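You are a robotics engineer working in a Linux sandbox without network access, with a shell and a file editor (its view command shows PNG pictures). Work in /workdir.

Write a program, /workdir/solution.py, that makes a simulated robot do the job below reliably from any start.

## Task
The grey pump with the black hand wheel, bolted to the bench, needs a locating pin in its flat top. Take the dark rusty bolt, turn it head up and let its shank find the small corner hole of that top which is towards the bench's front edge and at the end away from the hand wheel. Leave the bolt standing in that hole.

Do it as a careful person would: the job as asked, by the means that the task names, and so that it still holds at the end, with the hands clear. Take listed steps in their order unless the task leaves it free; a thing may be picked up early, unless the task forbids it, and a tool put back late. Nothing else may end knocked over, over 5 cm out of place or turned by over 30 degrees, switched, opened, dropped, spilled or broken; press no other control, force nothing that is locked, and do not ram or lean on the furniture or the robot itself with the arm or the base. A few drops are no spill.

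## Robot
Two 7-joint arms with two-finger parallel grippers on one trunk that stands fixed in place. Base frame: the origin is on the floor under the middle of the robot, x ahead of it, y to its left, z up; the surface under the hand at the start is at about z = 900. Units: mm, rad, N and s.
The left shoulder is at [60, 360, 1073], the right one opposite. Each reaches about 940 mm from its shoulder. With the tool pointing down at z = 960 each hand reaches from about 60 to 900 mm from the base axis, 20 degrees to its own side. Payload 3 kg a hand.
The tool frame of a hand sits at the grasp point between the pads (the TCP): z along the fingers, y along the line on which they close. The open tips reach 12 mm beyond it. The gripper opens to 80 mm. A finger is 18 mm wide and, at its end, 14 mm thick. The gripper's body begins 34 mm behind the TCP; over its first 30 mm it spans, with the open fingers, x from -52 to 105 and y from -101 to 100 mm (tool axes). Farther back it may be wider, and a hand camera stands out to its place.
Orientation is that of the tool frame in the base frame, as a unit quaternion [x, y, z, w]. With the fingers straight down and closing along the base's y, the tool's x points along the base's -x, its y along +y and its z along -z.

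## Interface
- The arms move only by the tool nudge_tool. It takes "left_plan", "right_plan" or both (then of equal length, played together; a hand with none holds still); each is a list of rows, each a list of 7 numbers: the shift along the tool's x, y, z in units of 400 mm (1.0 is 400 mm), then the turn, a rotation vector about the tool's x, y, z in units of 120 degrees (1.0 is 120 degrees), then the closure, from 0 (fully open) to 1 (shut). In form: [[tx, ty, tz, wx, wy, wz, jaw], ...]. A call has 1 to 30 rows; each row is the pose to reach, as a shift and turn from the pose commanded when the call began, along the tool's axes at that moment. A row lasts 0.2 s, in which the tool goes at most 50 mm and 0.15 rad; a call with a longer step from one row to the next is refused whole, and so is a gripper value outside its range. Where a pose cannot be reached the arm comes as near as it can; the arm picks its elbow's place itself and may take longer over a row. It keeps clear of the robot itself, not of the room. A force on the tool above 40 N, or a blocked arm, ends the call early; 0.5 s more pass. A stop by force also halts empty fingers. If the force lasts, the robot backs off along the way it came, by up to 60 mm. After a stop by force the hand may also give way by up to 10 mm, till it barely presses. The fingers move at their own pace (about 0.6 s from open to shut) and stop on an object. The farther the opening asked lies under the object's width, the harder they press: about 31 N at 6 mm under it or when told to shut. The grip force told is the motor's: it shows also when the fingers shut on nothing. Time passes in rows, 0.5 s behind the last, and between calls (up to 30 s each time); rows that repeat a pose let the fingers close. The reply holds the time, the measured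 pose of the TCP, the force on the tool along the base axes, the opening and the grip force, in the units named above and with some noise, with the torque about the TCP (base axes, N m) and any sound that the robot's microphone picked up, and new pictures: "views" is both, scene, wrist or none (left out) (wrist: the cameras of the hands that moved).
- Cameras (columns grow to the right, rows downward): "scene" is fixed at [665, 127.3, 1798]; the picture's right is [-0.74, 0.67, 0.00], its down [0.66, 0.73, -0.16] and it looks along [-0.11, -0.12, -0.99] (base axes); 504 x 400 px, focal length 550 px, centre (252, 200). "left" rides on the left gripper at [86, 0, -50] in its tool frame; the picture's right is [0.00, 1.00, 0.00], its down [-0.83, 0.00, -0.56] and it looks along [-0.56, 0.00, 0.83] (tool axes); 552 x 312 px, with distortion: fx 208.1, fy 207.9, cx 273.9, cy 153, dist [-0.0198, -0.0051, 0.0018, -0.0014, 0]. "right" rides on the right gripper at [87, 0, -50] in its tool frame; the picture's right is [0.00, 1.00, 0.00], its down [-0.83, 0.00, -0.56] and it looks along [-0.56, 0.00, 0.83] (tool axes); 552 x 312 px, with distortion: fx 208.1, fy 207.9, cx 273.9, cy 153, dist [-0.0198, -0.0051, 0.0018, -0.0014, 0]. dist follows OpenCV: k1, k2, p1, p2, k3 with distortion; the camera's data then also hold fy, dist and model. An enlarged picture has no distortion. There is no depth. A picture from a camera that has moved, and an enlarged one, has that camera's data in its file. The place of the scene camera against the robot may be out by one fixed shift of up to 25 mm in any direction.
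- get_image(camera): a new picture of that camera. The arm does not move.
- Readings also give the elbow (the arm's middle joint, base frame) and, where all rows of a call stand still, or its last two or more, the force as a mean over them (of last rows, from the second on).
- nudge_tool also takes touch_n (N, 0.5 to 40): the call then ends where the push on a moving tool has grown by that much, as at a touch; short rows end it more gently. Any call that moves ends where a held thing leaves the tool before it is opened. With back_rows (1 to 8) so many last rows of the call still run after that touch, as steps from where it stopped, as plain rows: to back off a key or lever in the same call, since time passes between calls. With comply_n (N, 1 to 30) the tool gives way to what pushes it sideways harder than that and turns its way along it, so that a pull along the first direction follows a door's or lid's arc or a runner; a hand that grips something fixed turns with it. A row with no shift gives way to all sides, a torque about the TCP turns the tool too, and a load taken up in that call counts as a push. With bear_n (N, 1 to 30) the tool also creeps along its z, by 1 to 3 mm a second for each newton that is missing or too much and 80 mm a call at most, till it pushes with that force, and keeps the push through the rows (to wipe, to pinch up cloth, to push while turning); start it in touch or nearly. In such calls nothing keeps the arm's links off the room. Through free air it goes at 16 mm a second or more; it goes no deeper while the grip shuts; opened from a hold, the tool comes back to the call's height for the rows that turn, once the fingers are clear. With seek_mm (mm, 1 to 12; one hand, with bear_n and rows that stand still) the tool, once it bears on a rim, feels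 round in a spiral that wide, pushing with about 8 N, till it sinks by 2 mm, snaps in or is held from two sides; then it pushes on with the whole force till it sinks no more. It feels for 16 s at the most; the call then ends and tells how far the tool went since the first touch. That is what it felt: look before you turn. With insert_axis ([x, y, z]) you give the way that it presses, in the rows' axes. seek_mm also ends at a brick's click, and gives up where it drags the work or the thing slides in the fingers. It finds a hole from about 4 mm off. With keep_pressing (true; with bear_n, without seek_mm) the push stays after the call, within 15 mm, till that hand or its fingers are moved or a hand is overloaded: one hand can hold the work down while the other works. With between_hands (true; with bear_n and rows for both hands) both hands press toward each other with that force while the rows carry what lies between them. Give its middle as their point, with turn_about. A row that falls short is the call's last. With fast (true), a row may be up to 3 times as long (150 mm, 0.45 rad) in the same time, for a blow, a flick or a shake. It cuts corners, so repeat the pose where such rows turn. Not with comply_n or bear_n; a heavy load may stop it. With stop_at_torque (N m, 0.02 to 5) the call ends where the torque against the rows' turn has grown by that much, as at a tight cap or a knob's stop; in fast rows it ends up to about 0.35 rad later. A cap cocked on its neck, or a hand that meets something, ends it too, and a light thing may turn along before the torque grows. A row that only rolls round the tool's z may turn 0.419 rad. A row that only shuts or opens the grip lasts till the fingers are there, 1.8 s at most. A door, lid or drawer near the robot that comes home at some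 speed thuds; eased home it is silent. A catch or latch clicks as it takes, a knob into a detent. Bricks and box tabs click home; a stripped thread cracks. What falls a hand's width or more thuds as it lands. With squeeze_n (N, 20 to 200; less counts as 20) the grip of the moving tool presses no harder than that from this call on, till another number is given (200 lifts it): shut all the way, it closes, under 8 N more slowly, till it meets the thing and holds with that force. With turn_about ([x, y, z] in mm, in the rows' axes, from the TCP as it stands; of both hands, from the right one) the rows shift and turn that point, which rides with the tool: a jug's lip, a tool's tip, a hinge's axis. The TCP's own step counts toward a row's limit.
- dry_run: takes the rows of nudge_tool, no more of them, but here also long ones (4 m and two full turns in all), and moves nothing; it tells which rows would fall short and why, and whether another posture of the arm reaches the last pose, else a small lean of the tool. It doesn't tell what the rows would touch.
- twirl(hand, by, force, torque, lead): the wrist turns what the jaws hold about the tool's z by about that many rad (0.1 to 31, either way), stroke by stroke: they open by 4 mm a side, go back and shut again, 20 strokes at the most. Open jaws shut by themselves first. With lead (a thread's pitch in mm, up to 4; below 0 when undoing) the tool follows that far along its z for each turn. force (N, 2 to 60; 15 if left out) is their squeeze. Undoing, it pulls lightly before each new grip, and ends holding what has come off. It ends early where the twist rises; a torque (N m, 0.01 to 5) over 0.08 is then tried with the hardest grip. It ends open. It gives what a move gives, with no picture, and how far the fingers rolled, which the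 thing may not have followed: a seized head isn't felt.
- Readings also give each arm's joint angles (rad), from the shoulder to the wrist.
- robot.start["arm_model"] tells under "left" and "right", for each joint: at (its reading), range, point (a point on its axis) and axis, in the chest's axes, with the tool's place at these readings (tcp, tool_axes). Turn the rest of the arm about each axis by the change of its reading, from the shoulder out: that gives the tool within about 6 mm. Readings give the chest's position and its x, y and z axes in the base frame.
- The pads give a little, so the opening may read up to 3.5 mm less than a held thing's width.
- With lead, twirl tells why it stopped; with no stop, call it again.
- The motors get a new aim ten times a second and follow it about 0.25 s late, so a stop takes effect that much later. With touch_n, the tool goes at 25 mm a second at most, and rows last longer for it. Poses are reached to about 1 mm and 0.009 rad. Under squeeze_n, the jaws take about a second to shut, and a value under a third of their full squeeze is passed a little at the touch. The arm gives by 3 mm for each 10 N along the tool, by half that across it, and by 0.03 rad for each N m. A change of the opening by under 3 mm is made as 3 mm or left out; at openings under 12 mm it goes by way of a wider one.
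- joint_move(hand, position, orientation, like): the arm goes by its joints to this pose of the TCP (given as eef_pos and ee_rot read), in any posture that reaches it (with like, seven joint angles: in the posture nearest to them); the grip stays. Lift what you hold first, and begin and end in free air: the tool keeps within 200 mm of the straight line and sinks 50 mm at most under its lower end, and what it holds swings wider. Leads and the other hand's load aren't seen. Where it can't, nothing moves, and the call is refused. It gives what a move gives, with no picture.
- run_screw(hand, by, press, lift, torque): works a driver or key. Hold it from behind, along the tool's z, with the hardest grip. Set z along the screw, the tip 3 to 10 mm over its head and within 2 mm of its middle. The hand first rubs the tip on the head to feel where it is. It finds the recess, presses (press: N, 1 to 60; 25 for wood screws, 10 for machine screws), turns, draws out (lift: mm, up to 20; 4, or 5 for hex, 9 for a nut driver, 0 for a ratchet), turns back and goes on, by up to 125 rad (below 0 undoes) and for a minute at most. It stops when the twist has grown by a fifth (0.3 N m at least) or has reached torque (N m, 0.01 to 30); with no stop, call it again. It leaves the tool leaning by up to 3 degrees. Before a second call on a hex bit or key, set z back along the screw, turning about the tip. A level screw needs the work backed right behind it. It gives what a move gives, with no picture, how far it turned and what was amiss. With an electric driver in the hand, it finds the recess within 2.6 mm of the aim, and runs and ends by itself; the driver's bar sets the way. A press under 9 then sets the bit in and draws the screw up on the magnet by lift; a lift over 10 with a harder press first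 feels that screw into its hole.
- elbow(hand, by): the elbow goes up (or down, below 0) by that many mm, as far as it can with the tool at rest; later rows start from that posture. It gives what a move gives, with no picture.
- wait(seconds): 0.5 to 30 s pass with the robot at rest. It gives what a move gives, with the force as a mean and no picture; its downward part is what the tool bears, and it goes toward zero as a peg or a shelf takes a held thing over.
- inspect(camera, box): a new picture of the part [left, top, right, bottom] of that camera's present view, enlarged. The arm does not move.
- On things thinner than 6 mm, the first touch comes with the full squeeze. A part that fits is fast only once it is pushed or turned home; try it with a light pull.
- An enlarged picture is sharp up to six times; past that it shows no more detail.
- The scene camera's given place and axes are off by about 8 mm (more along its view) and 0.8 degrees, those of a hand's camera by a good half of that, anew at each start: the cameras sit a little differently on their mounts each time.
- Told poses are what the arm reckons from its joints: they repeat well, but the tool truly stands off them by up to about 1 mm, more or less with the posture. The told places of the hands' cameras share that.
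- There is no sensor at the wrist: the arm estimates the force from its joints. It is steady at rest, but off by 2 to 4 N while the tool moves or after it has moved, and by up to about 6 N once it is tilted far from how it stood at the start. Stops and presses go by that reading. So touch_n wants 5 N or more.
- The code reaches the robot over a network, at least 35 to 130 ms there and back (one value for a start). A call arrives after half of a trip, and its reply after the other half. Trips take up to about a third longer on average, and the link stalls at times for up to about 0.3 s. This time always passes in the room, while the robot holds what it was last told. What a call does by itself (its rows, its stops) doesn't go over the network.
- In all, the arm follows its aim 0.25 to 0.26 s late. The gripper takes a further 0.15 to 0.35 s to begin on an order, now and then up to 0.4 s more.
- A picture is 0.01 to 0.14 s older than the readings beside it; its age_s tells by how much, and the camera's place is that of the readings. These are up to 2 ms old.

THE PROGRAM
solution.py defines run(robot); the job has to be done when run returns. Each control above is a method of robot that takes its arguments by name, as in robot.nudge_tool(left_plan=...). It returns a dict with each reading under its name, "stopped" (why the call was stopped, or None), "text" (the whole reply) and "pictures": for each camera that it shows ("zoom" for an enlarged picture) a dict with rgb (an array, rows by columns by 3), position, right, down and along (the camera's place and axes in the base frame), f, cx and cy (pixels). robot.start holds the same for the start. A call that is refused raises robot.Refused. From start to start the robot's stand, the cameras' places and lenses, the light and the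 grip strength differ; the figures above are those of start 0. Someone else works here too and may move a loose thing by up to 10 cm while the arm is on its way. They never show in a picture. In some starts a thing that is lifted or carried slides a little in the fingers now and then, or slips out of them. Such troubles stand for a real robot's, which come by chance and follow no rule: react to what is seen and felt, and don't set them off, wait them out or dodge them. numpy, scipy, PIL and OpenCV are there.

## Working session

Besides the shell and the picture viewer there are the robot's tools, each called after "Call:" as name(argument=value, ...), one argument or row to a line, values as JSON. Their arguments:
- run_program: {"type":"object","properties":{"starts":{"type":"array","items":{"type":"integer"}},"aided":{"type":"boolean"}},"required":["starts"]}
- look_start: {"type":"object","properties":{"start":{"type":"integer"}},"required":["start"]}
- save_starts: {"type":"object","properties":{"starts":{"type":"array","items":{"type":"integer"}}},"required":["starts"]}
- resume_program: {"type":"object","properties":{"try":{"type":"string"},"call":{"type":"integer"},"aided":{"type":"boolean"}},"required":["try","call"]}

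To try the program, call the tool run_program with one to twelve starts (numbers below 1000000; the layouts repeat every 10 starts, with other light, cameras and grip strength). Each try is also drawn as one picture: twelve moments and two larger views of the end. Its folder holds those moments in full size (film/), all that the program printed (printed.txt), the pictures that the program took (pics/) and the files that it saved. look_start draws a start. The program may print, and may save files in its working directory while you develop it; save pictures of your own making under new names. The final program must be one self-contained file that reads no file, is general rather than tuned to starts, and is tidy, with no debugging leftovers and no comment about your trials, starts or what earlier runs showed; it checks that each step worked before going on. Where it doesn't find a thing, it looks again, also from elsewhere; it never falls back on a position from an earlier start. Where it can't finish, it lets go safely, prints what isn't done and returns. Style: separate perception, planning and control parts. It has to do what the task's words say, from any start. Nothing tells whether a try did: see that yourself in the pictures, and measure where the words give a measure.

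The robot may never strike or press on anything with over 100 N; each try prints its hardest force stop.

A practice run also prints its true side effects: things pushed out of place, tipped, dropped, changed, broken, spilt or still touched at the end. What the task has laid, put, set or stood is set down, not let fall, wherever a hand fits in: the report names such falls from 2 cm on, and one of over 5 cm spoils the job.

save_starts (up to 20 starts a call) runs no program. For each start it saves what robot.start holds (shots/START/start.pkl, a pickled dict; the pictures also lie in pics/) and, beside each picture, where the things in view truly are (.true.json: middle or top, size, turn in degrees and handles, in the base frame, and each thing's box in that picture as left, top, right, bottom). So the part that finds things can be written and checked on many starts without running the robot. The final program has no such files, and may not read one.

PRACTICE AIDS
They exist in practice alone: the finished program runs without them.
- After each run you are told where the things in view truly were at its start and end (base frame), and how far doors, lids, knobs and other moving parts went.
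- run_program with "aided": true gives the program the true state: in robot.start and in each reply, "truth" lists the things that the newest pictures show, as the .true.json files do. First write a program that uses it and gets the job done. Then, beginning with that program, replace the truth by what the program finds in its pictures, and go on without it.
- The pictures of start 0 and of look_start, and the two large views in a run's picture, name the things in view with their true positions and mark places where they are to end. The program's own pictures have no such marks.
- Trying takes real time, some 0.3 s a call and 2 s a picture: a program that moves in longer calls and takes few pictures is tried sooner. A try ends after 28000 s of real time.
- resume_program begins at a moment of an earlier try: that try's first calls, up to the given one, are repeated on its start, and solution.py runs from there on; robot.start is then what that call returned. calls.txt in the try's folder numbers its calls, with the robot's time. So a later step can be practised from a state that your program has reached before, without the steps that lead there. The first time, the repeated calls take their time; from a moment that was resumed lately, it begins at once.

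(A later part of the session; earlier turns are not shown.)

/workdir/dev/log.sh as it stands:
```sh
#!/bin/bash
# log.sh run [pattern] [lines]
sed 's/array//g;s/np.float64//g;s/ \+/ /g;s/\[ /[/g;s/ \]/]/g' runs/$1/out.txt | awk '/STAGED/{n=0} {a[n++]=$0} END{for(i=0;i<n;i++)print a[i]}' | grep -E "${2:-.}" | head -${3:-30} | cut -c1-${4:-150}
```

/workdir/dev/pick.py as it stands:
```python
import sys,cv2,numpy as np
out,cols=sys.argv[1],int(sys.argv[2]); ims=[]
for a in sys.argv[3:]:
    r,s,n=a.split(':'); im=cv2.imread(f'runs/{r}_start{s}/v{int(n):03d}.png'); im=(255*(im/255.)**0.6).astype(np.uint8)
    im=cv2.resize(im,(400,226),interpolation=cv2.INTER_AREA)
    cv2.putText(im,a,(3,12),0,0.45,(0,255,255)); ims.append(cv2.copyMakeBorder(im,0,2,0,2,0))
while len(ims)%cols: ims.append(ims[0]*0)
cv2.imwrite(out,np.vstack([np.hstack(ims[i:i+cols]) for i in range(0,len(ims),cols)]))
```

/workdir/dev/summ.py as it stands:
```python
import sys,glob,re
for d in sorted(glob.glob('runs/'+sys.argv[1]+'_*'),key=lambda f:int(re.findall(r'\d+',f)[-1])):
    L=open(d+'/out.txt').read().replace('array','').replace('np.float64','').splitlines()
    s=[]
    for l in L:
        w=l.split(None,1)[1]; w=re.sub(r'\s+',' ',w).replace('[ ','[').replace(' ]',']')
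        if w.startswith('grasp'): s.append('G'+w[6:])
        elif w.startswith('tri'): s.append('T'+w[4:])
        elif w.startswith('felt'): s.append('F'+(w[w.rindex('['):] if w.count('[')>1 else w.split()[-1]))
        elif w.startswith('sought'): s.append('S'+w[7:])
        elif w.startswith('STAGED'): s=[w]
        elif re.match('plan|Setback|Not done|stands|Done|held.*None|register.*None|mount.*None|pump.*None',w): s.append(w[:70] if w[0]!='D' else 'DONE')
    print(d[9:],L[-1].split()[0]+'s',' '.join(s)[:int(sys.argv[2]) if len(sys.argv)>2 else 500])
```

Call:
run_program(
  starts=[0,1,2,4,5,7,8,9,11],
  aided=true,
)

```text
start 0: the program ran to its end; ended at 112 s after 65 calls; force stops 0; side effects: none; picture: runs/015_start0/film.png
truly, at the start (base frame, mm): rusty bolt middle [716.0, -65.0, 904.0], turned -97.0 degrees; front right bolt hole top [718.0, 156.0, 970.0], turned -90.0 degrees; left pump plunger middle [740.0, 240.0, 987.0], slid to -0.0 (shut -4.0, open 4.0); worn oil seal middle [740.0, 240.0, 984.0], turned -90.0 degrees; middle pump plunger middle [740.0, 210.0, 991.0], slid to 3.5 (shut -4.0, open 4.0); worn oil seal middle [740.0, 210.0, 984.0], turned -40.0 degrees; worn oil seal middle [740.0, 180.0, 984.0], turned 10.0 degrees; right pump plunger middle [740.0, 180.0, 984.0], slid to -3.5 (shut -4.0, open 4.0); pump hand wheel middle [740.0, 296.0, 948.0], turned to 0.0 degrees (shut 0.0, open 360.0); valve plug middle [660.0, 420.0, 951.0], turned -90.0 degrees; valve plug middle [660.0, 450.0, 951.0], turned -90.0 degrees; valve plug middle [660.0, 480.0, 951.0], turned -90.0 degrees; brass pump head middle [660.0, 450.0, 924.0], turned -90.0 degrees; hex key middle [630.0, 85.0, 902.0], turned -10.0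 degrees; scuffed brass spacer middle [651.0, -200.0, 904.0], turned -70.0 degrees; water seal middle [630.0, -231.0, 902.0], turned 10.0 degrees
truly, at the end (base frame, mm): rusty bolt middle [718.0, 156.0, 990.0], turned 142.0 degrees; front right bolt hole top [718.0, 156.0, 970.0], turned -90.0 degrees; small o-ring middle [686.0, -25.0, 902.0], turned 0.0 degrees; small o-ring middle [700.0, -26.0, 901.0], turned -30.0 degrees; small o-ring middle [685.0, -34.0, 901.0], turned -90.0 degrees; back-up washer middle [685.0, -82.0, 902.0], turned -56.0 degrees; back-up washer middle [679.0, -84.0, 902.0], turned -73.0 degrees; back-up washer middle [671.0, -83.0, 901.0], turned -90.0 degrees; large o-ring middle [636.0, -65.0, 901.0], turned 0.0 degrees; large o-ring middle [627.0, -63.0, 902.0], turned -70.0 degrees; torn carton flap middle [714.0, -126.0, 907.0], turned to -0.0 degrees (shut 0.0, open 120.0); large o-ring middle [619.0, -86.0, 901.0], turned 20.0 degrees; hex key middle [630.0, 85.0, 902.0], turned -10.0 degrees; oil seal middle [693.0, -168.0, 902.0], turned -82.0 degrees; torn carton middle [793.0, -142.0, 907.0], turned -90.0 degrees; oil seal middle [670.0, -173.0, 902.0], turned -90.0 degrees
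truly, parts that move: left pump plunger slides from -4 (shut) to 4 (open) mm: -0 at the start, -0 to -0 on the way, -0 at the end; middle pump plunger slides from -4 (shut) to 4 (open) mm: 3.5 at the start, 3.5 to 3.5 on the way, 3.5 at the end; right pump plunger slides from -4 (shut) to 4 (open) mm: -3.5 at the start, -3.5 to -3.5 on the way, -3.5 at the end; pump hand wheel turns from 0 (shut) to 360 (open) degrees: 0 at the start, 0 to 0 on the way, 0 at the end; torn carton flap turns from 0 (shut) to 120 (open) degrees: -0 at the start, -0 to -0 on the way, -0 at the end
Done: the bolt stands head up in the pump's front corner hole.

start 1: the program ran to its end; ended at 117 s after 69 calls; force stops 0; side effects: none; picture: runs/015_start1/film.png
truly, at the start (base frame, mm): rusty bolt middle [766.0, -115.0, 904.0], turned -97.0 degrees; front right bolt hole top [768.0, 106.0, 970.0], turned -90.0 degrees; scuffed brass spacer middle [702.0, -249.0, 904.0], turned -70.0 degrees; water seal middle [680.0, -281.0, 902.0], turned 10.0 degrees; oil seal middle [720.0, -223.0, 902.0], turned -90.0 degrees; large o-ring middle [669.0, -136.0, 901.0], turned 20.0 degrees; water seal middle [699.0, -292.0, 902.0], turned -50.0 degrees; oil seal middle [735.0, -242.0, 902.0], turned -60.0 degrees; oil seal middle [743.0, -218.0, 902.0], turned -82.0 degrees; clean brass spacer middle [728.0, -277.0, 904.0], turned -12.0 degrees; large o-ring middle [677.0, -113.0, 902.0], turned -70.0 degrees; large o-ring middle [686.0, -115.0, 901.0], turned 0.0 degrees; water seal middle [725.0, -303.0, 902.0], turned -90.0 degrees; torn carton flap middle [764.0, -176.0, 907.0], turned to -0.0 degrees (shut 0.0, open 120.0); back-up washer middle [721.0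, -133.0, 901.0], turned -90.0 degrees; back-up washer middle [729.0, -134.0, 902.0], turned -73.0 degrees
truly, at the end (base frame, mm): rusty bolt middle [768.0, 106.0, 990.0], turned -178.0 degrees; front right bolt hole top [768.0, 106.0, 970.0], turned -90.0 degrees; small o-ring middle [736.0, -75.0, 902.0], turned 0.0 degrees; small o-ring middle [750.0, -76.0, 901.0], turned -30.0 degrees; small o-ring middle [735.0, -83.0, 901.0], turned -90.0 degrees; back-up washer middle [735.0, -132.0, 902.0], turned -56.0 degrees; back-up washer middle [729.0, -134.0, 902.0], turned -73.0 degrees; back-up washer middle [721.0, -133.0, 901.0], turned -90.0 degrees; large o-ring middle [686.0, -115.0, 901.0], turned 0.0 degrees; large o-ring middle [677.0, -113.0, 902.0], turned -70.0 degrees; torn carton flap middle [764.0, -176.0, 907.0], turned to -0.0 degrees (shut 0.0, open 120.0); large o-ring middle [669.0, -136.0, 901.0], turned 20.0 degrees; hex key middle [680.0, 35.0, 902.0], turned -10.0 degrees; oil seal middle [743.0, -218.0, 902.0], turned -82.0 degrees; torn carton middle [843.0, -192.0, 907.0], turned -90.0 degrees; oil seal middle [720.0, -223.0, 902.0], turned -90.0 degrees
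truly, parts that move: torn carton flap turns from 0 (shut) to 120 (open) degrees: -0 at the start, -0 to -0 on the way, -0 at the end; right pump plunger slides from -4 (shut) to 4 (open) mm: -3.5 at the start, -3.5 to -3.5 on the way, -3.5 at the end; middle pump plunger slides from -4 (shut) to 4 (open) mm: 3.5 at the start, 3.5 to 3.5 on the way, 3.5 at the end; left pump plunger slides from -4 (shut) to 4 (open) mm: -0 at the start, -0 to -0 on the way, -0 at the end; pump hand wheel turns from 0 (shut) to 360 (open) degrees: 0 at the start, 0 to 0 on the way, 0 at the end
Done: the bolt stands head up in the pump's front corner hole.

start 2: the program ran to its end; ended at 183 s after 129 calls; force stops 0; side effects: none; picture: runs/015_start2/film.png
truly, at the start (base frame, mm): rusty bolt middle [716.0, -115.0, 904.0], turned -97.0 degrees; front right bolt hole top [718.0, 106.0, 970.0], turned -90.0 degrees; scuffed brass spacer middle [651.0, -250.0, 904.0], turned -70.0 degrees; water seal middle [630.0, -281.0, 902.0], turned 10.0 degrees; water seal middle [649.0, -292.0, 902.0], turned -50.0 degrees; oil seal middle [670.0, -223.0, 902.0], turned -90.0 degrees; clean brass spacer middle [678.0, -277.0, 904.0], turned -12.0 degrees; oil seal middle [685.0, -242.0, 902.0], turned -60.0 degrees; water seal middle [675.0, -303.0, 902.0], turned -90.0 degrees; oil seal middle [693.0, -218.0, 902.0], turned -82.0 degrees; large o-ring middle [619.0, -136.0, 901.0], turned 20.0 degrees; clean brass spacer middle [703.0, -287.0, 904.0], turned -11.0 degrees; torn carton flap middle [714.0, -176.0, 907.0], turned to -0.0 degrees (shut 0.0, open 120.0); large o-ring middle [627.0, -113.0, 902.0], turned -70.0 degrees; back-up washer middle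 [671.0, -133.0, 901.0], turned -90.0 degrees; large o-ring middle [636.0, -115.0, 901.0], turned 0.0 degrees
truly, at the end (base frame, mm): rusty bolt middle [734.0, 106.0, 986.0], turned -90.0 degrees; front right bolt hole top [718.0, 106.0, 970.0], turned -90.0 degrees; small o-ring middle [686.0, -75.0, 902.0], turned 0.0 degrees; small o-ring middle [685.0, -84.0, 901.0], turned -90.0 degrees; large o-ring middle [627.0, -113.0, 902.0], turned -70.0 degrees; large o-ring middle [636.0, -115.0, 901.0], turned 0.0 degrees; small o-ring middle [700.0, -76.0, 901.0], turned -30.0 degrees; back-up washer middle [685.0, -132.0, 902.0], turned -56.0 degrees; back-up washer middle [679.0, -134.0, 902.0], turned -73.0 degrees; back-up washer middle [671.0, -133.0, 901.0], turned -90.0 degrees; large o-ring middle [619.0, -136.0, 901.0], turned 20.0 degrees; torn carton flap middle [714.0, -176.0, 907.0], turned to -0.0 degrees (shut 0.0, open 120.0); hex key middle [630.0, 35.0, 902.0], turned -10.0 degrees; oil seal middle [693.0, -218.0, 902.0], turned -82.0 degrees; oil seal middle [670.0, -223.0, 902.0], turned -90.0 degrees; oil seal middle [685.0, -242.0, 902.0], turned -60.0 degrees
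truly, parts that move: torn carton flap turns from 0 (shut) to 120 (open) degrees: -0 at the start, -0 to -0 on the way, -0 at the end; right pump plunger slides from -4 (shut) to 4 (open) mm: -3.5 at the start, -4.2 to -3.4 on the way, -3.5 at the end; middle pump plunger slides from -4 (shut) to 4 (open) mm: 3.5 at the start, 3.5 to 3.5 on the way, 3.5 at the end; left pump plunger slides from -4 (shut) to 4 (open) mm: -0 at the start, -0 to -0 on the way, -0 at the end; pump hand wheel turns from 0 (shut) to 360 (open) degrees: 0 at the start, 0 to 0.2 on the way, 0.2 at the end
Setback: the fingers did not close on the shank.
Setback: the fingers did not close on the shank.
Setback: the fingers did not close on the shank.
Not done: the bolt does not stand in the hole; the bolt lies where the fingers cannot get at it.

start 4: the program ran to its end; ended at 195 s after 120 calls; force stops 0; side effects: small o ring was pushed out of place; picture: runs/015_start4/film.png
truly, at the start (base frame, mm): rusty bolt middle [766.0, -115.0, 904.0], turned -97.0 degrees; front right bolt hole top [768.0, 106.0, 970.0], turned -90.0 degrees; left pump plunger middle [790.0, 190.0, 987.0], slid to -0.0 (shut -4.0, open 4.0); worn oil seal middle [790.0, 190.0, 984.0], turned -90.0 degrees; middle pump plunger middle [790.0, 160.0, 991.0], slid to 3.5 (shut -4.0, open 4.0); worn oil seal middle [790.0, 160.0, 984.0], turned -40.0 degrees; valve plug middle [710.0, 370.0, 951.0], turned -90.0 degrees; worn oil seal middle [790.0, 130.0, 984.0], turned 10.0 degrees; right pump plunger middle [790.0, 130.0, 984.0], slid to -3.5 (shut -4.0, open 4.0); pump hand wheel middle [790.0, 246.0, 948.0], turned to 0.0 degrees (shut 0.0, open 360.0); valve plug middle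 [710.0, 400.0, 951.0], turned -90.0 degrees; scuffed brass spacer middle [701.0, -250.0, 904.0], turned -70.0 degrees; water seal middle [680.0, -281.0, 902.0], turned 10.0 degrees; water seal middle [699.0, -292.0, 902.0], turned -50.0 degrees; oil seal middle [720.0, -223.0, 902.0], turned -90.0 degrees; valve plug middle [710.0, 430.0, 951.0], turned -90.0 degrees
truly, at the end (base frame, mm): 
truly, parts that move: left pump plunger slides from -4 (shut) to 4 (open) mm: -0 at the start, -0 to -0 on the way, -0 at the end; middle pump plunger slides from -4 (shut) to 4 (open) mm: 3.5 at the start, 3.5 to 3.5 on the way, 3.5 at the end; right pump plunger slides from -4 (shut) to 4 (open) mm: -3.5 at the start, -3.5 to -3.5 on the way, -3.5 at the end; pump hand wheel turns from 0 (shut) to 360 (open) degrees: 0 at the start, 0 to 0 on the way, 0 at the end; torn carton flap turns from 0 (shut) to 120 (open) degrees: -0 at the start, -0 to -0 on the way, -0 at the end
Setback: the fingers did not close on the shank.
Setback: the fingers did not close on the shank.
Done: the bolt stands head up in the pump's front corner hole.

start 5: the program ran to its end; ended at 127 s after 62 calls; force stops 0; side effects: none; picture: runs/015_start5/film.png
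truly, at the start (base frame, mm): rusty bolt middle [716.0, -115.0, 904.0], turned -97.0 degrees; front right bolt hole top [718.0, 106.0, 970.0], turned -90.0 degrees; middle pump plunger middle [740.0, 160.0, 991.0], slid to 3.5 (shut -4.0, open 4.0); left pump plunger middle [740.0, 190.0, 987.0], slid to -0.0 (shut -4.0, open 4.0); worn oil seal middle [740.0, 190.0, 984.0], turned -90.0 degrees; worn oil seal middle [740.0, 160.0, 984.0], turned -40.0 degrees; worn oil seal middle [740.0, 130.0, 984.0], turned 10.0 degrees; right pump plunger middle [740.0, 130.0, 984.0], slid to -3.5 (shut -4.0, open 4.0); pump hand wheel middle [740.0, 246.0, 948.0], turned to 0.0 degrees (shut 0.0, open 360.0); valve plug middle [660.0, 370.0, 951.0], turned -90.0 degrees; valve plug middle [660.0, 400.0, 951.0], turned -90.0 degrees; water seal middle [630.0, -281.0, 902.0], turned 10.0 degrees; water seal middle [649.0, -292.0, 902.0], turned -50.0 degrees; scuffed brass spacer middle [652.0, -249.0, 904.0], turned -70.0 degrees; water seal middle [675.0, -303.0, 902.0], turned -90.0 degrees; valve plug middle [660.0, 430.0, 951.0], turned -90.0 degrees
truly, at the end (base frame, mm): rusty bolt middle [718.0, 106.0, 990.0], turned 166.0 degrees; front right bolt hole top [718.0, 106.0, 970.0], turned -90.0 degrees; small o-ring middle [686.0, -75.0, 902.0], turned 0.0 degrees; small o-ring middle [700.0, -76.0, 901.0], turned -30.0 degrees; small o-ring middle [685.0, -83.0, 901.0], turned -90.0 degrees; back-up washer middle [685.0, -132.0, 902.0], turned -56.0 degrees; back-up washer middle [679.0, -134.0, 902.0], turned -73.0 degrees; back-up washer middle [671.0, -133.0, 901.0], turned -90.0 degrees; large o-ring middle [636.0, -115.0, 901.0], turned 0.0 degrees; large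 o-ring middle [627.0, -113.0, 902.0], turned -70.0 degrees; torn carton flap middle [714.0, -176.0, 907.0], turned to -0.0 degrees (shut 0.0, open 120.0); large o-ring middle [619.0, -136.0, 901.0], turned 20.0 degrees; hex key middle [630.0, 35.0, 902.0], turned -10.0 degrees; oil seal middle [693.0, -218.0, 902.0], turned -82.0 degrees; torn carton middle [793.0, -192.0, 907.0], turned -90.0 degrees; oil seal middle [670.0, -223.0, 902.0], turned -90.0 degrees
truly, parts that move: middle pump plunger slides from -4 (shut) to 4 (open) mm: 3.5 at the start, 3.5 to 3.5 on the way, 3.5 at the end; left pump plunger slides from -4 (shut) to 4 (open) mm: -0 at the start, -0 to -0 on the way, -0 at the end; right pump plunger slides from -4 (shut) to 4 (open) mm: -3.5 at the start, -3.5 to -3.5 on the way, -3.5 at the end; pump hand wheel turns from 0 (shut) to 360 (open) degrees: 0 at the start, 0 to 0 on the way, 0 at the end; torn carton flap turns from 0 (shut) to 120 (open) degrees: -0 at the start, -0 to -0 on the way, -0 at the end
Done: the bolt stands head up in the pump's front corner hole.

start 7: the program ran to its end; ended at 132 s after 74 calls; force stops 0; side effects: none; picture: runs/015_start7/film.png
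truly, at the start (base frame, mm): rusty bolt middle [766.0, -115.0, 904.0], turned -97.0 degrees; front right bolt hole top [768.0, 106.0, 970.0], turned -90.0 degrees; left pump plunger middle [790.0, 190.0, 987.0], slid to -0.0 (shut -4.0, open 4.0); worn oil seal middle [790.0, 190.0, 984.0], turned -90.0 degrees; middle pump plunger middle [790.0, 160.0, 991.0], slid to 3.5 (shut -4.0, open 4.0); valve plug middle [710.0, 370.0, 951.0], turned -90.0 degrees; worn oil seal middle [790.0, 160.0, 984.0], turned -40.0 degrees; worn oil seal middle [790.0, 130.0, 984.0], turned 10.0 degrees; right pump plunger middle [790.0, 130.0, 984.0], slid to -3.5 (shut -4.0, open 4.0); valve plug middle [710.0, 400.0, 951.0], turned -90.0 degrees; pump hand wheel middle [790.0, 246.0, 948.0], turned to 0.0 degrees (shut 0.0, open 360.0); valve plug middle [710.0, 430.0, 951.0], turned -90.0 degrees; brass pump head middle [710.0, 400.0, 924.0], turned -90.0 degrees; water seal middle [680.0, -281.0, 902.0], turned 10.0 degrees; scuffed brass spacer middle [701.0, -250.0, 904.0], turned -70.0 degrees; water seal middle [699.0, -292.0, 902.0], turned -50.0 degrees
truly, at the end (base frame, mm): rusty bolt middle [768.0, 106.0, 990.0], turned 167.0 degrees; front right bolt hole top [768.0, 106.0, 970.0], turned -90.0 degrees; small o-ring middle [736.0, -76.0, 902.0], turned 0.0 degrees; small o-ring middle [750.0, -76.0, 901.0], turned -30.0 degrees; small o-ring middle [735.0, -84.0, 901.0], turned -90.0 degrees; back-up washer middle [735.0, -132.0, 902.0], turned -56.0 degrees; back-up washer middle [729.0, -134.0, 902.0], turned -73.0 degrees; back-up washer middle [721.0, -133.0, 901.0], turned -90.0 degrees; large o-ring middle [686.0, -115.0, 901.0], turned 0.0 degrees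; large o-ring middle [677.0, -113.0, 902.0], turned -70.0 degrees; torn carton flap middle [764.0, -176.0, 907.0], turned to -0.0 degrees (shut 0.0, open 120.0); large o-ring middle [669.0, -136.0, 901.0], turned 20.0 degrees; hex key middle [680.0, 35.0, 902.0], turned -10.0 degrees; oil seal middle [743.0, -218.0, 902.0], turned -82.0 degrees; torn carton middle [843.0, -192.0, 907.0], turned -90.0 degrees; oil seal middle [720.0, -223.0, 902.0], turned -90.0 degrees
truly, parts that move: left pump plunger slides from -4 (shut) to 4 (open) mm: -0 at the start, -0 to -0 on the way, -0 at the end; middle pump plunger slides from -4 (shut) to 4 (open) mm: 3.5 at the start, 3.5 to 3.5 on the way, 3.5 at the end; right pump plunger slides from -4 (shut) to 4 (open) mm: -3.5 at the start, -3.5 to -3.5 on the way, -3.5 at the end; pump hand wheel turns from 0 (shut) to 360 (open) degrees: 0 at the start, 0 to 0 on the way, 0 at the end; torn carton flap turns from 0 (shut) to 120 (open) degrees: -0 at the start, -0 to -0 on the way, -0 at the end
Done: the bolt stands head up in the pump's front corner hole.

start 8: the program ran to its end; ended at 113 s after 64 calls; force stops 0; side effects: none; picture: runs/015_start8/film.png
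truly, at the start (base frame, mm): rusty bolt middle [716.0, -115.0, 904.0], turned -97.0 degrees; front right bolt hole top [718.0, 106.0, 970.0], turned -90.0 degrees; scuffed brass spacer middle [651.0, -250.0, 904.0], turned -70.0 degrees; water seal middle [630.0, -281.0, 902.0], turned 10.0 degrees; large o-ring middle [619.0, -136.0, 901.0], turned 20.0 degrees; water seal middle [649.0, -292.0, 902.0], turned -50.0 degrees; oil seal middle [670.0, -223.0, 902.0], turned -90.0 degrees; large o-ring middle [627.0, -113.0, 902.0], turned -70.0 degrees; large o-ring middle [636.0, -115.0, 901.0], turned 0.0 degrees; oil seal middle [685.0, -242.0, 902.0], turned -60.0 degrees; clean brass spacer middle [678.0, -277.0, 904.0], turned -12.0 degrees; oil seal middle [693.0, -218.0, 902.0], turned -82.0 degrees; left pump plunger middle [740.0, 190.0, 987.0], slid to -0.0 (shut -4.0, open 4.0); water seal middle [675.0, -303.0, 902.0], turned -90.0 degrees; worn oil seal middle [740.0, 190.0, 984.0], turned -90.0 degrees; middle pump plunger middle [740.0, 160.0, 991.0], slid to 3.5 (shut -4.0, open 4.0)
truly, at the end (base frame, mm): rusty bolt middle [718.0, 106.0, 990.0], turned -14.0 degrees; front right bolt hole top [718.0, 106.0, 970.0], turned -90.0 degrees; small o-ring middle [686.0, -75.0, 902.0], turned 0.0 degrees; small o-ring middle [700.0, -76.0, 901.0], turned -30.0 degrees; small o-ring middle [685.0, -84.0, 901.0], turned -90.0 degrees; back-up washer middle [685.0, -132.0, 902.0], turned -56.0 degrees; back-up washer middle [679.0, -134.0, 902.0], turned -73.0 degrees; back-up washer middle [671.0, -133.0, 901.0], turned -90.0 degrees; large o-ring middle [636.0, -115.0, 901.0], turned 0.0 degrees; large o-ring middle [627.0, -113.0, 902.0], turned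 -70.0 degrees; torn carton flap middle [714.0, -176.0, 907.0], turned to -0.0 degrees (shut 0.0, open 120.0); large o-ring middle [619.0, -136.0, 901.0], turned 20.0 degrees; hex key middle [630.0, 35.0, 902.0], turned -10.0 degrees; oil seal middle [693.0, -218.0, 902.0], turned -82.0 degrees; torn carton middle [793.0, -192.0, 907.0], turned -90.0 degrees; oil seal middle [670.0, -223.0, 902.0], turned -90.0 degrees
truly, parts that move: left pump plunger slides from -4 (shut) to 4 (open) mm: -0 at the start, -0 to -0 on the way, -0 at the end; middle pump plunger slides from -4 (shut) to 4 (open) mm: 3.5 at the start, 3.5 to 3.5 on the way, 3.5 at the end; right pump plunger slides from -4 (shut) to 4 (open) mm: -3.5 at the start, -3.5 to -3.5 on the way, -3.5 at the end; pump hand wheel turns from 0 (shut) to 360 (open) degrees: 0 at the start, 0 to 0 on the way, 0 at the end; torn carton flap turns from 0 (shut) to 120 (open) degrees: -0 at the start, -0 to -0 on the way, -0 at the end
Done: the bolt stands head up in the pump's front corner hole.

start 9: the program ran to its end; ended at 69 s after 43 calls; force stops 0; side effects: none; picture: runs/015_start9/film.png
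truly, at the start (base frame, mm): rusty bolt middle [716.0, -65.0, 904.0], turned -97.0 degrees; front right bolt hole top [718.0, 156.0, 970.0], turned -90.0 degrees; left pump plunger middle [740.0, 240.0, 987.0], slid to -0.0 (shut -4.0, open 4.0); middle pump plunger middle [740.0, 210.0, 991.0], slid to 3.5 (shut -4.0, open 4.0); worn oil seal middle [740.0, 240.0, 984.0], turned -90.0 degrees; worn oil seal middle [740.0, 210.0, 984.0], turned -40.0 degrees; worn oil seal middle [740.0, 180.0, 984.0], turned 10.0 degrees; right pump plunger middle [740.0, 180.0, 984.0], slid to -3.5 (shut -4.0, open 4.0); valve plug middle [660.0, 420.0, 951.0], turned -90.0 degrees; pump hand wheel middle [740.0, 296.0, 948.0], turned to 0.0 degrees (shut 0.0, open 360.0); valve plug middle [660.0, 450.0, 951.0], turned -90.0 degrees; valve plug middle [660.0, 480.0, 951.0], turned -90.0 degrees; brass pump head middle [660.0, 450.0, 924.0], turned -90.0 degrees; hex key middle [630.0, 85.0, 902.0], turned -10.0 degrees; water seal middle [630.0, -231.0, 902.0], turned 10.0 degrees; scuffed brass spacer middle [651.0, -200.0, 904.0], turned -70.0 degrees
truly, at the end (base frame, mm): rusty bolt middle [786.0, -140.0, 914.0], turned -91.0 degrees; front right bolt hole top [718.0, 156.0, 970.0], turned -90.0 degrees; back-up washer middle [679.0, -84.0, 902.0], turned -73.0 degrees; back-up washer middle [685.0, -82.0, 902.0], turned -56.0 degrees; back-up washer middle [671.0, -83.0, 901.0], turned -90.0 degrees; large o-ring middle [636.0, -65.0, 901.0], turned 0.0 degrees; large o-ring middle [627.0, -63.0, 902.0], turned -70.0 degrees; large o-ring middle [619.0, -86.0, 901.0], turned 20.0 degrees; torn carton flap middle [714.0, -125.0, 907.0], turned to -0.0 degrees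 (shut 0.0, open 120.0); small o-ring middle [685.0, -34.0, 901.0], turned -90.0 degrees; small o-ring middle [686.0, -25.0, 902.0], turned 0.0 degrees; small o-ring middle [700.0, -26.0, 901.0], turned -30.0 degrees; oil seal middle [670.0, -173.0, 902.0], turned -90.0 degrees; oil seal middle [693.0, -168.0, 902.0], turned -82.0 degrees; scuffed brass spacer middle [651.0, -200.0, 904.0], turned -70.0 degrees; oil seal middle [685.0, -192.0, 902.0], turned -60.0 degrees
truly, parts that move: left pump plunger slides from -4 (shut) to 4 (open) mm: -0 at the start, -0 to -0 on the way, -0 at the end; middle pump plunger slides from -4 (shut) to 4 (open) mm: 3.5 at the start, 3.5 to 3.5 on the way, 3.5 at the end; right pump plunger slides from -4 (shut) to 4 (open) mm: -3.5 at the start, -3.5 to -3.5 on the way, -3.5 at the end; pump hand wheel turns from 0 (shut) to 360 (open) degrees: 0 at the start, 0 to 0 on the way, 0 at the end; torn carton flap turns from 0 (shut) to 120 (open) degrees: -0 at the start, -0 to -0 on the way, -0 at the end
Setback: the bolt is no longer where it was seen.
Not done: the bolt does not stand in the hole; the bolt lies where the fingers cannot get at it.

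start 11: the program ran to its end; ended at 108 s after 66 calls; force stops 0; side effects: none; picture: runs/015_start11/film.png
truly, at the start (base frame, mm): rusty bolt middle [766.0, -115.0, 904.0], turned -97.0 degrees; front right bolt hole top [768.0, 106.0, 970.0], turned -90.0 degrees; water seal middle [680.0, -281.0, 902.0], turned 10.0 degrees; scuffed brass spacer middle [702.0, -249.0, 904.0], turned -70.0 degrees; water seal middle [699.0, -292.0, 902.0], turned -50.0 degrees; oil seal middle [720.0, -223.0, 902.0], turned -90.0 degrees; clean brass spacer middle [728.0, -277.0, 904.0], turned -12.0 degrees; oil seal middle [735.0, -242.0, 902.0], turned -60.0 degrees; water seal middle [725.0, -303.0, 902.0], turned -90.0 degrees; oil seal middle [743.0, -218.0, 902.0], turned -82.0 degrees; clean brass spacer middle [753.0, -287.0, 904.0], turned -11.0 degrees; large o-ring middle [669.0, -136.0, 901.0], turned 20.0 degrees; torn carton flap middle [764.0, -176.0, 907.0], turned to -0.0 degrees (shut 0.0, open 120.0); large o-ring middle [677.0, -113.0, 902.0], turned -70.0 degrees; large o-ring middle [686.0, -115.0, 901.0], turned 0.0 degrees; back-up washer middle [721.0, -133.0, 901.0], turned -90.0 degrees
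truly, at the end (base frame, mm): rusty bolt middle [768.0, 106.0, 990.0], turned -164.0 degrees; front right bolt hole top [768.0, 106.0, 970.0], turned -90.0 degrees; small o-ring middle [736.0, -75.0, 902.0], turned 0.0 degrees; small o-ring middle [750.0, -76.0, 901.0], turned -30.0 degrees; small o-ring middle [735.0, -83.0, 901.0], turned -90.0 degrees; back-up washer middle [735.0, -132.0, 902.0], turned -56.0 degrees; back-up washer middle [729.0, -134.0, 902.0], turned -73.0 degrees; back-up washer middle [721.0, -133.0, 901.0], turned -90.0 degrees; large o-ring middle [686.0, -115.0, 901.0], turned 0.0 degrees; large o-ring middle [677.0, -113.0, 902.0], turned -70.0 degrees; torn carton flap middle [764.0, -176.0, 907.0], turned to -0.0 degrees (shut 0.0, open 120.0); large o-ring middle [669.0, -136.0, 901.0], turned 20.0 degrees; hex key middle [680.0, 35.0, 902.0], turned -10.0 degrees; oil seal middle [743.0, -218.0, 902.0], turned -82.0 degrees; torn carton middle [843.0, -192.0, 907.0], turned -90.0 degrees; oil seal middle [720.0, -223.0, 902.0], turned -90.0 degrees
truly, parts that move: torn carton flap turns from 0 (shut) to 120 (open) degrees: -0 at the start, -0 to -0 on the way, -0 at the end; right pump plunger slides from -4 (shut) to 4 (open) mm: -3.5 at the start, -3.5 to -3.5 on the way, -3.5 at the end; middle pump plunger slides from -4 (shut) to 4 (open) mm: 3.5 at the start, 3.5 to 3.5 on the way, 3.5 at the end; left pump plunger slides from -4 (shut) to 4 (open) mm: -0 at the start, -0 to -0 on the way, -0 at the end; pump hand wheel turns from 0 (shut) to 360 (open) degrees: 0 at the start, 0 to 0 on the way, 0 at the end
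Done: the bolt stands head up in the pump's front corner hole.
```

```bash
cd /workdir; python dev/summ.py 015 420 | sed 's/the fingers //g'; dev/log.sh 015_start9 'fit|plan|Setb' 40 100 | tail -16;  dev/log.sh 015_start4 'play r' 100 160 | sed 's/ e \[[^]]*\]//' | tail -11 | cut -c1-130; dev/log.sh 015_start4 'lying [0-9]+ \[' 20 | cut -c1-50 | tr '\n' ';'
```

```text
start0 112.2s STAGED (70, 70, -7, 0, 0.26) plan (0, 0.13) [784.09 3.76 904.19] -6 F913.] F913.2] F913.1] G[-21.81 0. 13.14] T[-23.01 -0.87 14.24] 0.21 F[-0.34 -0. 0.24] S[-0.87 0.72 -11.61] stands 20 True DONE
start1 116.7s STAGED (100, 0, -7, 0, 0.26) plan (0.25, 0.26) [864.12 -114.16 903.99] -7 F913.8] F914.] G[-21.51 0. 17.13] T[-20.5 0.15 17.14] 0.17 T[-19.81 0.01 17.19] 0.15 F[0. 0. -12.5] stands 23 True DONE
start2 177.2s STAGED (18, 222, 0, 0, 0.26, 82) plan (0, 0.26) [733.32 105.44 986.33] 0 F1008.] F1007.8] Setback: did not close on the shank. plan (0, 0.26) [733.17 106.1 986.33] 0 F1007.6] F1008.] Setback: did not close on the shank. plan (0, 0.26) [733.47 105.35 986.33] 0 F1007.3] Setback: did not close on the shank. plan None [804.75 156.72 904.33] 3 Not done: the bolt does not stand in the ho
start4 194.7s STAGED (10, 30, 90) plan (0, 0) [771.92 -84.44 905.33] 87 F914.3] F914.] Setback: did not close on the shank. plan (0, 0) [771.8 -84.24 905.33] 82 F914.1] F914.] Setback: did not close on the shank. plan (0, 0) [772.01 -84.25 905.33] 82 F914.2] F912.5] F914.4] G[-19.83 -0. 9.35] T[-24.48 0.7 13.69] 0.07 T[-24.44 0.96 13.99] 0.26 F[0.78 0.29 -7.48] stands 43 True DONE
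start5 126.7s STAGED (30, 10, 180) plan (0, 0) [745.2 -103.99 904.54] 180 F912.5] G[-23.59 0. 9.26] T[-24.09 0.38 8.51] 0.07 F[0. 0. -12.5] stands 18 True DONE
start7 131.7s STAGED (-95, 60, 135) plan (0, 0) [670.29 -55.11 905.02] 136 F912.3] F912.6] F912.3] G[-24.38 0. 9.44] T[-23.84 0.76 10.01] 0.01 F[0. 0. -12.5] stands 22 True DONE
start8 113.3s STAGED ('staging', (30, 20, 0)) plan (0, 0) [730.08 -93.73 905.03] 87 F912.4] F912.4] G[-23.04 0. 9.42] T[-22.5 -0.7 9.37] 0.17 F[0. 0. -12.5] stands 20 True DONE
start9 63.8s STAGED (70, -77, 0, 0, 0, 14) plan (0, 0) [797.75 -143.12 903.58] -1 Setback: the bolt is no longer where it was seen. plan None [786.45 172.65 903.58] -140 Not done: the bolt does not stand in the hole; the bolt lies where the
start11 108.2s STAGED (-10, 99, -5) plan (0.5, 0) [756.62 -16.89 904.51] -5 F912.1] F912.4] G[-22.22 -0. 9.38] T[-20.45 0.84 7.97] 0.16 T[-19.68 0.66 7.82] 0.15 F[0. -0. -12.5] stands 22 True DONE
 63.8 fit 16 [673.69 81.7 903.58] [0.16 0.98 0.06] 0.53
 63.8 fit 16 [662.91 56.92 925.54] [-0.2 -0.98 0.06] 0.65
 63.8 fit 16 [664.82 67.61 925.59] [0.16 0.99 0.06] 0.57
 63.8 fit 17 [599.79 72.82 903.58] [-0.99 0.13 0.06] 0.75
 63.8 fit 17 [599.92 72.79 903.58] [0.98 -0.21 0.06] 0.76
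 63.8 fit 17 [599.5 66.94 911.81] [-0.99 0.13 0.06] 0.75
 63.8 fit 17 [599.7 67.97 910.35] [0.97 -0.21 0.06] 0.76
 63.8 fit 18 [647.29 64.31 903.58] [-0.99 0.13 0.06] 0.69
 63.8 fit 18 [650.65 63.71 903.58] [0.97 -0.22 0.06] 0.65
 63.8 fit 18 [644.8 56.9 914.47] [-0.99 0.13 0.06] 0.65
 63.8 fit 18 [647.56 57.95 912.32] [0.97 -0.22 0.06] 0.66
 63.8 fit 19 [777.18 163.87 903.58] [-0.72 -0.69 0.06] 0.41
 63.8 fit 19 [786.45 172.65 903.58] [0.76 0.64 0.06] 0.52
 63.8 fit 19 [779.56 166.65 901.15] [-0.72 -0.7 0.06] 0.41
 63.8 fit 19 [786.28 172.44 903.74] [0.76 0.64 0.06] 0.51
 63.8 plan None [786.45 172.65 903.58] -140
 162.3 play r 6 -> [766.56 98.18 1028.56] w 4.7 F [0.1, 1.2, -3.0] q [0.1 0.9 0.5 1.2 1.4 0.9 1.] elb 1199 
 163.9 play r 5 {'touch_n': 12} -> [766.56 98.18 1012.56] w 4.7 F [-0.2, 0.6, -2.6] q [0.1 1. 0.5 1.2 1.4 0.9 1.] elb 1192 
 171.2 play r 3 {'touch_n': 12} -> [765.49 94.02 1017.38] w 4.7 F [-0.9, 1.8, -2.3] q [0.1 1. 0.5 1.2 1.4 0.9 1.] elb 1196 
 175.6 play r 4 -> [767.3 94.2 1011.6] w 4.7 F [-2.2, 1.8, -2.3] q [0.1 1. 0.5 1.2 1.4 0.9 1.] elb 1193 
 179.0 play r 17 {'touch_n': 6} -> [765.9 94.1 1000.9] w 4.7 F [-0.6, 1.0, -2.8] q [0.1 1. 0.5 1.2 1.4 0.9 0.9] elb 1189 stopped i
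 180.9 play r 5 -> [765.9 94.1 1000.9] w 15.9 F [-1.0, 0.9, -2.4] q [0.1 1. 0.5 1.2 1.4 0.9 1.] elb 1191 
 182.5 play r 5 -> [763.69 69.2 1003.9] w 15.9 F [-1.2, 0.7, -3.1] q [0. 0.9 0.5 1.3 1.4 0.9 0.9] elb 1205 
 183.6 play r 3 -> [763.69 69.2 1033.21] w 15.9 F [0.0, 0.4, -3.1] q [0. 0.9 0.5 1.3 1.4 0.9 1.] elb 1219 
 185.2 play r 5 -> [750.46 -82.96 1033.21] w 15.9 F [-1.3, 2.0, -2.8] q [-0.2 0.7 0.5 1.6 1.4 1.2 0.9] elb 1266 
 189.5 play r 19 -> [750.46 -82.96 1033.21] w 15.9 F [0.2, 0.8, -0.8] q [0.3 0.7 0.1 1.1 -0.1 1.3 0.5] elb 1264 
 191.9 play r 5 -> [750.46 -82.96 1033.21] w 80.1 F [0.2, 0.9, -0.7] q [0.3 0.7 0.1 1.1 -0.1 1.3 0.5] elb 1264 
 53.1 lying 12 [771.92 -84.44 905.33]; 64.1 lying 13 [774.34 -85.04 905.33]; 65.2 lying 14 [774.42 -85.08 905.33]; 67.7 lying 15 [774.28 -85.77 905.33]; 71.4 lying 16 [774.41 -87.25 906.12]; 75.3 lying 17 [774.34 -86.89 905.82]; 87.3 lying 21 [771.8 -84.24 905.33]; 99.1 lying 22 [774.01 -85.05 905.33]; 100.2 lying 23 [774.1 -85.16 905.33]; 102.7 lying 24 [773.73 -82.92 903.53]; 107.0 lying 25 [773.77 -87.09 905.92]; 111.0 lying 26 [773.82 -87.08 905.82]; 123.2 lying 29 [772.01 -84.25 905.33]; 134.1 lying 30 [774.05 -83.65 905.33]; 135.2 lying 31 [774.03 -84.31 905.33]; 137.7 lying 32 [774.02 -85.65 905.33]; 141.4 lying 33 [773.75 -87.4 906.02]; 145.5 lying 34 [773.91 -83.83 904.32]; 148.8 lying 35 [773.77 -87.12 906.22];
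```

```bash
cd /workdir; dev/log.sh 015_start9 'spot|fit|plan|Setb' 24 110 | cut -c7- | sed -n '1,2p;7,24p'; python dev/pick.py /tmp/a.png 4 015:4:13 015:4:16 015:4:35 015:4:41 015:9:11 015:9:12 015:9:13 015:9:19
```

```text
spot 9 [[672.0, 78.0], [765.0, 157.0], [599.0, 72.0], [649.0, 63.0], [746.0, 198.0], [792.0, -143.0]]
spot 9 [[596.0, -270.0], [747.0, 215.0], [615.0, 10.0], [687.0, 101.0], [596.0, 14.0], [725.0, 99.0]]
fit 11 [599.87 72.84 903.58] [0.97 -0.22 0.06] 0.77
fit 11 [599.73 72.86 903.58] [-0.99 0.13 0.06] 0.73
fit 11 [599.6 67.25 911.39] [0.98 -0.21 0.06] 0.76
fit 11 [599.47 67.54 911.01] [-0.99 0.13 0.06] 0.72
fit 12 [647.58 64.37 903.58] [-0.99 0.13 0.06] 0.67
fit 12 [651.7 63.62 903.58] [0.97 -0.22 0.06] 0.69
fit 12 [644.87 57.31 914.01] [-0.99 0.13 0.06] 0.65
fit 12 [647.8 57.22 913.41] [0.97 -0.22 0.06] 0.67
fit 13 [797.75 -143.12 903.58] [-1. 0.02 0.06] 0.69
fit 13 [792.59 -142.78 903.58] [1. 0.04 0.06] 0.46
fit 13 [779.63 -139.01 920.7] [-1. 0.03 0.06] 0.76
fit 13 [788.58 -141.7 908.18] [1. 0.04 0.06] 0.5
plan (0, 0) [797.75 -143.12 903.58] -1
fit 14 [798.81 -143.83 903.58] [-0.98 -0.17 0.06] 0.44
fit 14 [793.04 -137.02 903.58] [0.98 0.17 0.06] 0.44
fit 14 [812.41 -144.02 891.25] [-0.98 -0.21 0.06] 0.47
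fit 14 [791. -136.68 906.69] [0.98 0.19 0.06] 0.5
Setback: the bolt is no longer where it was seen.
```

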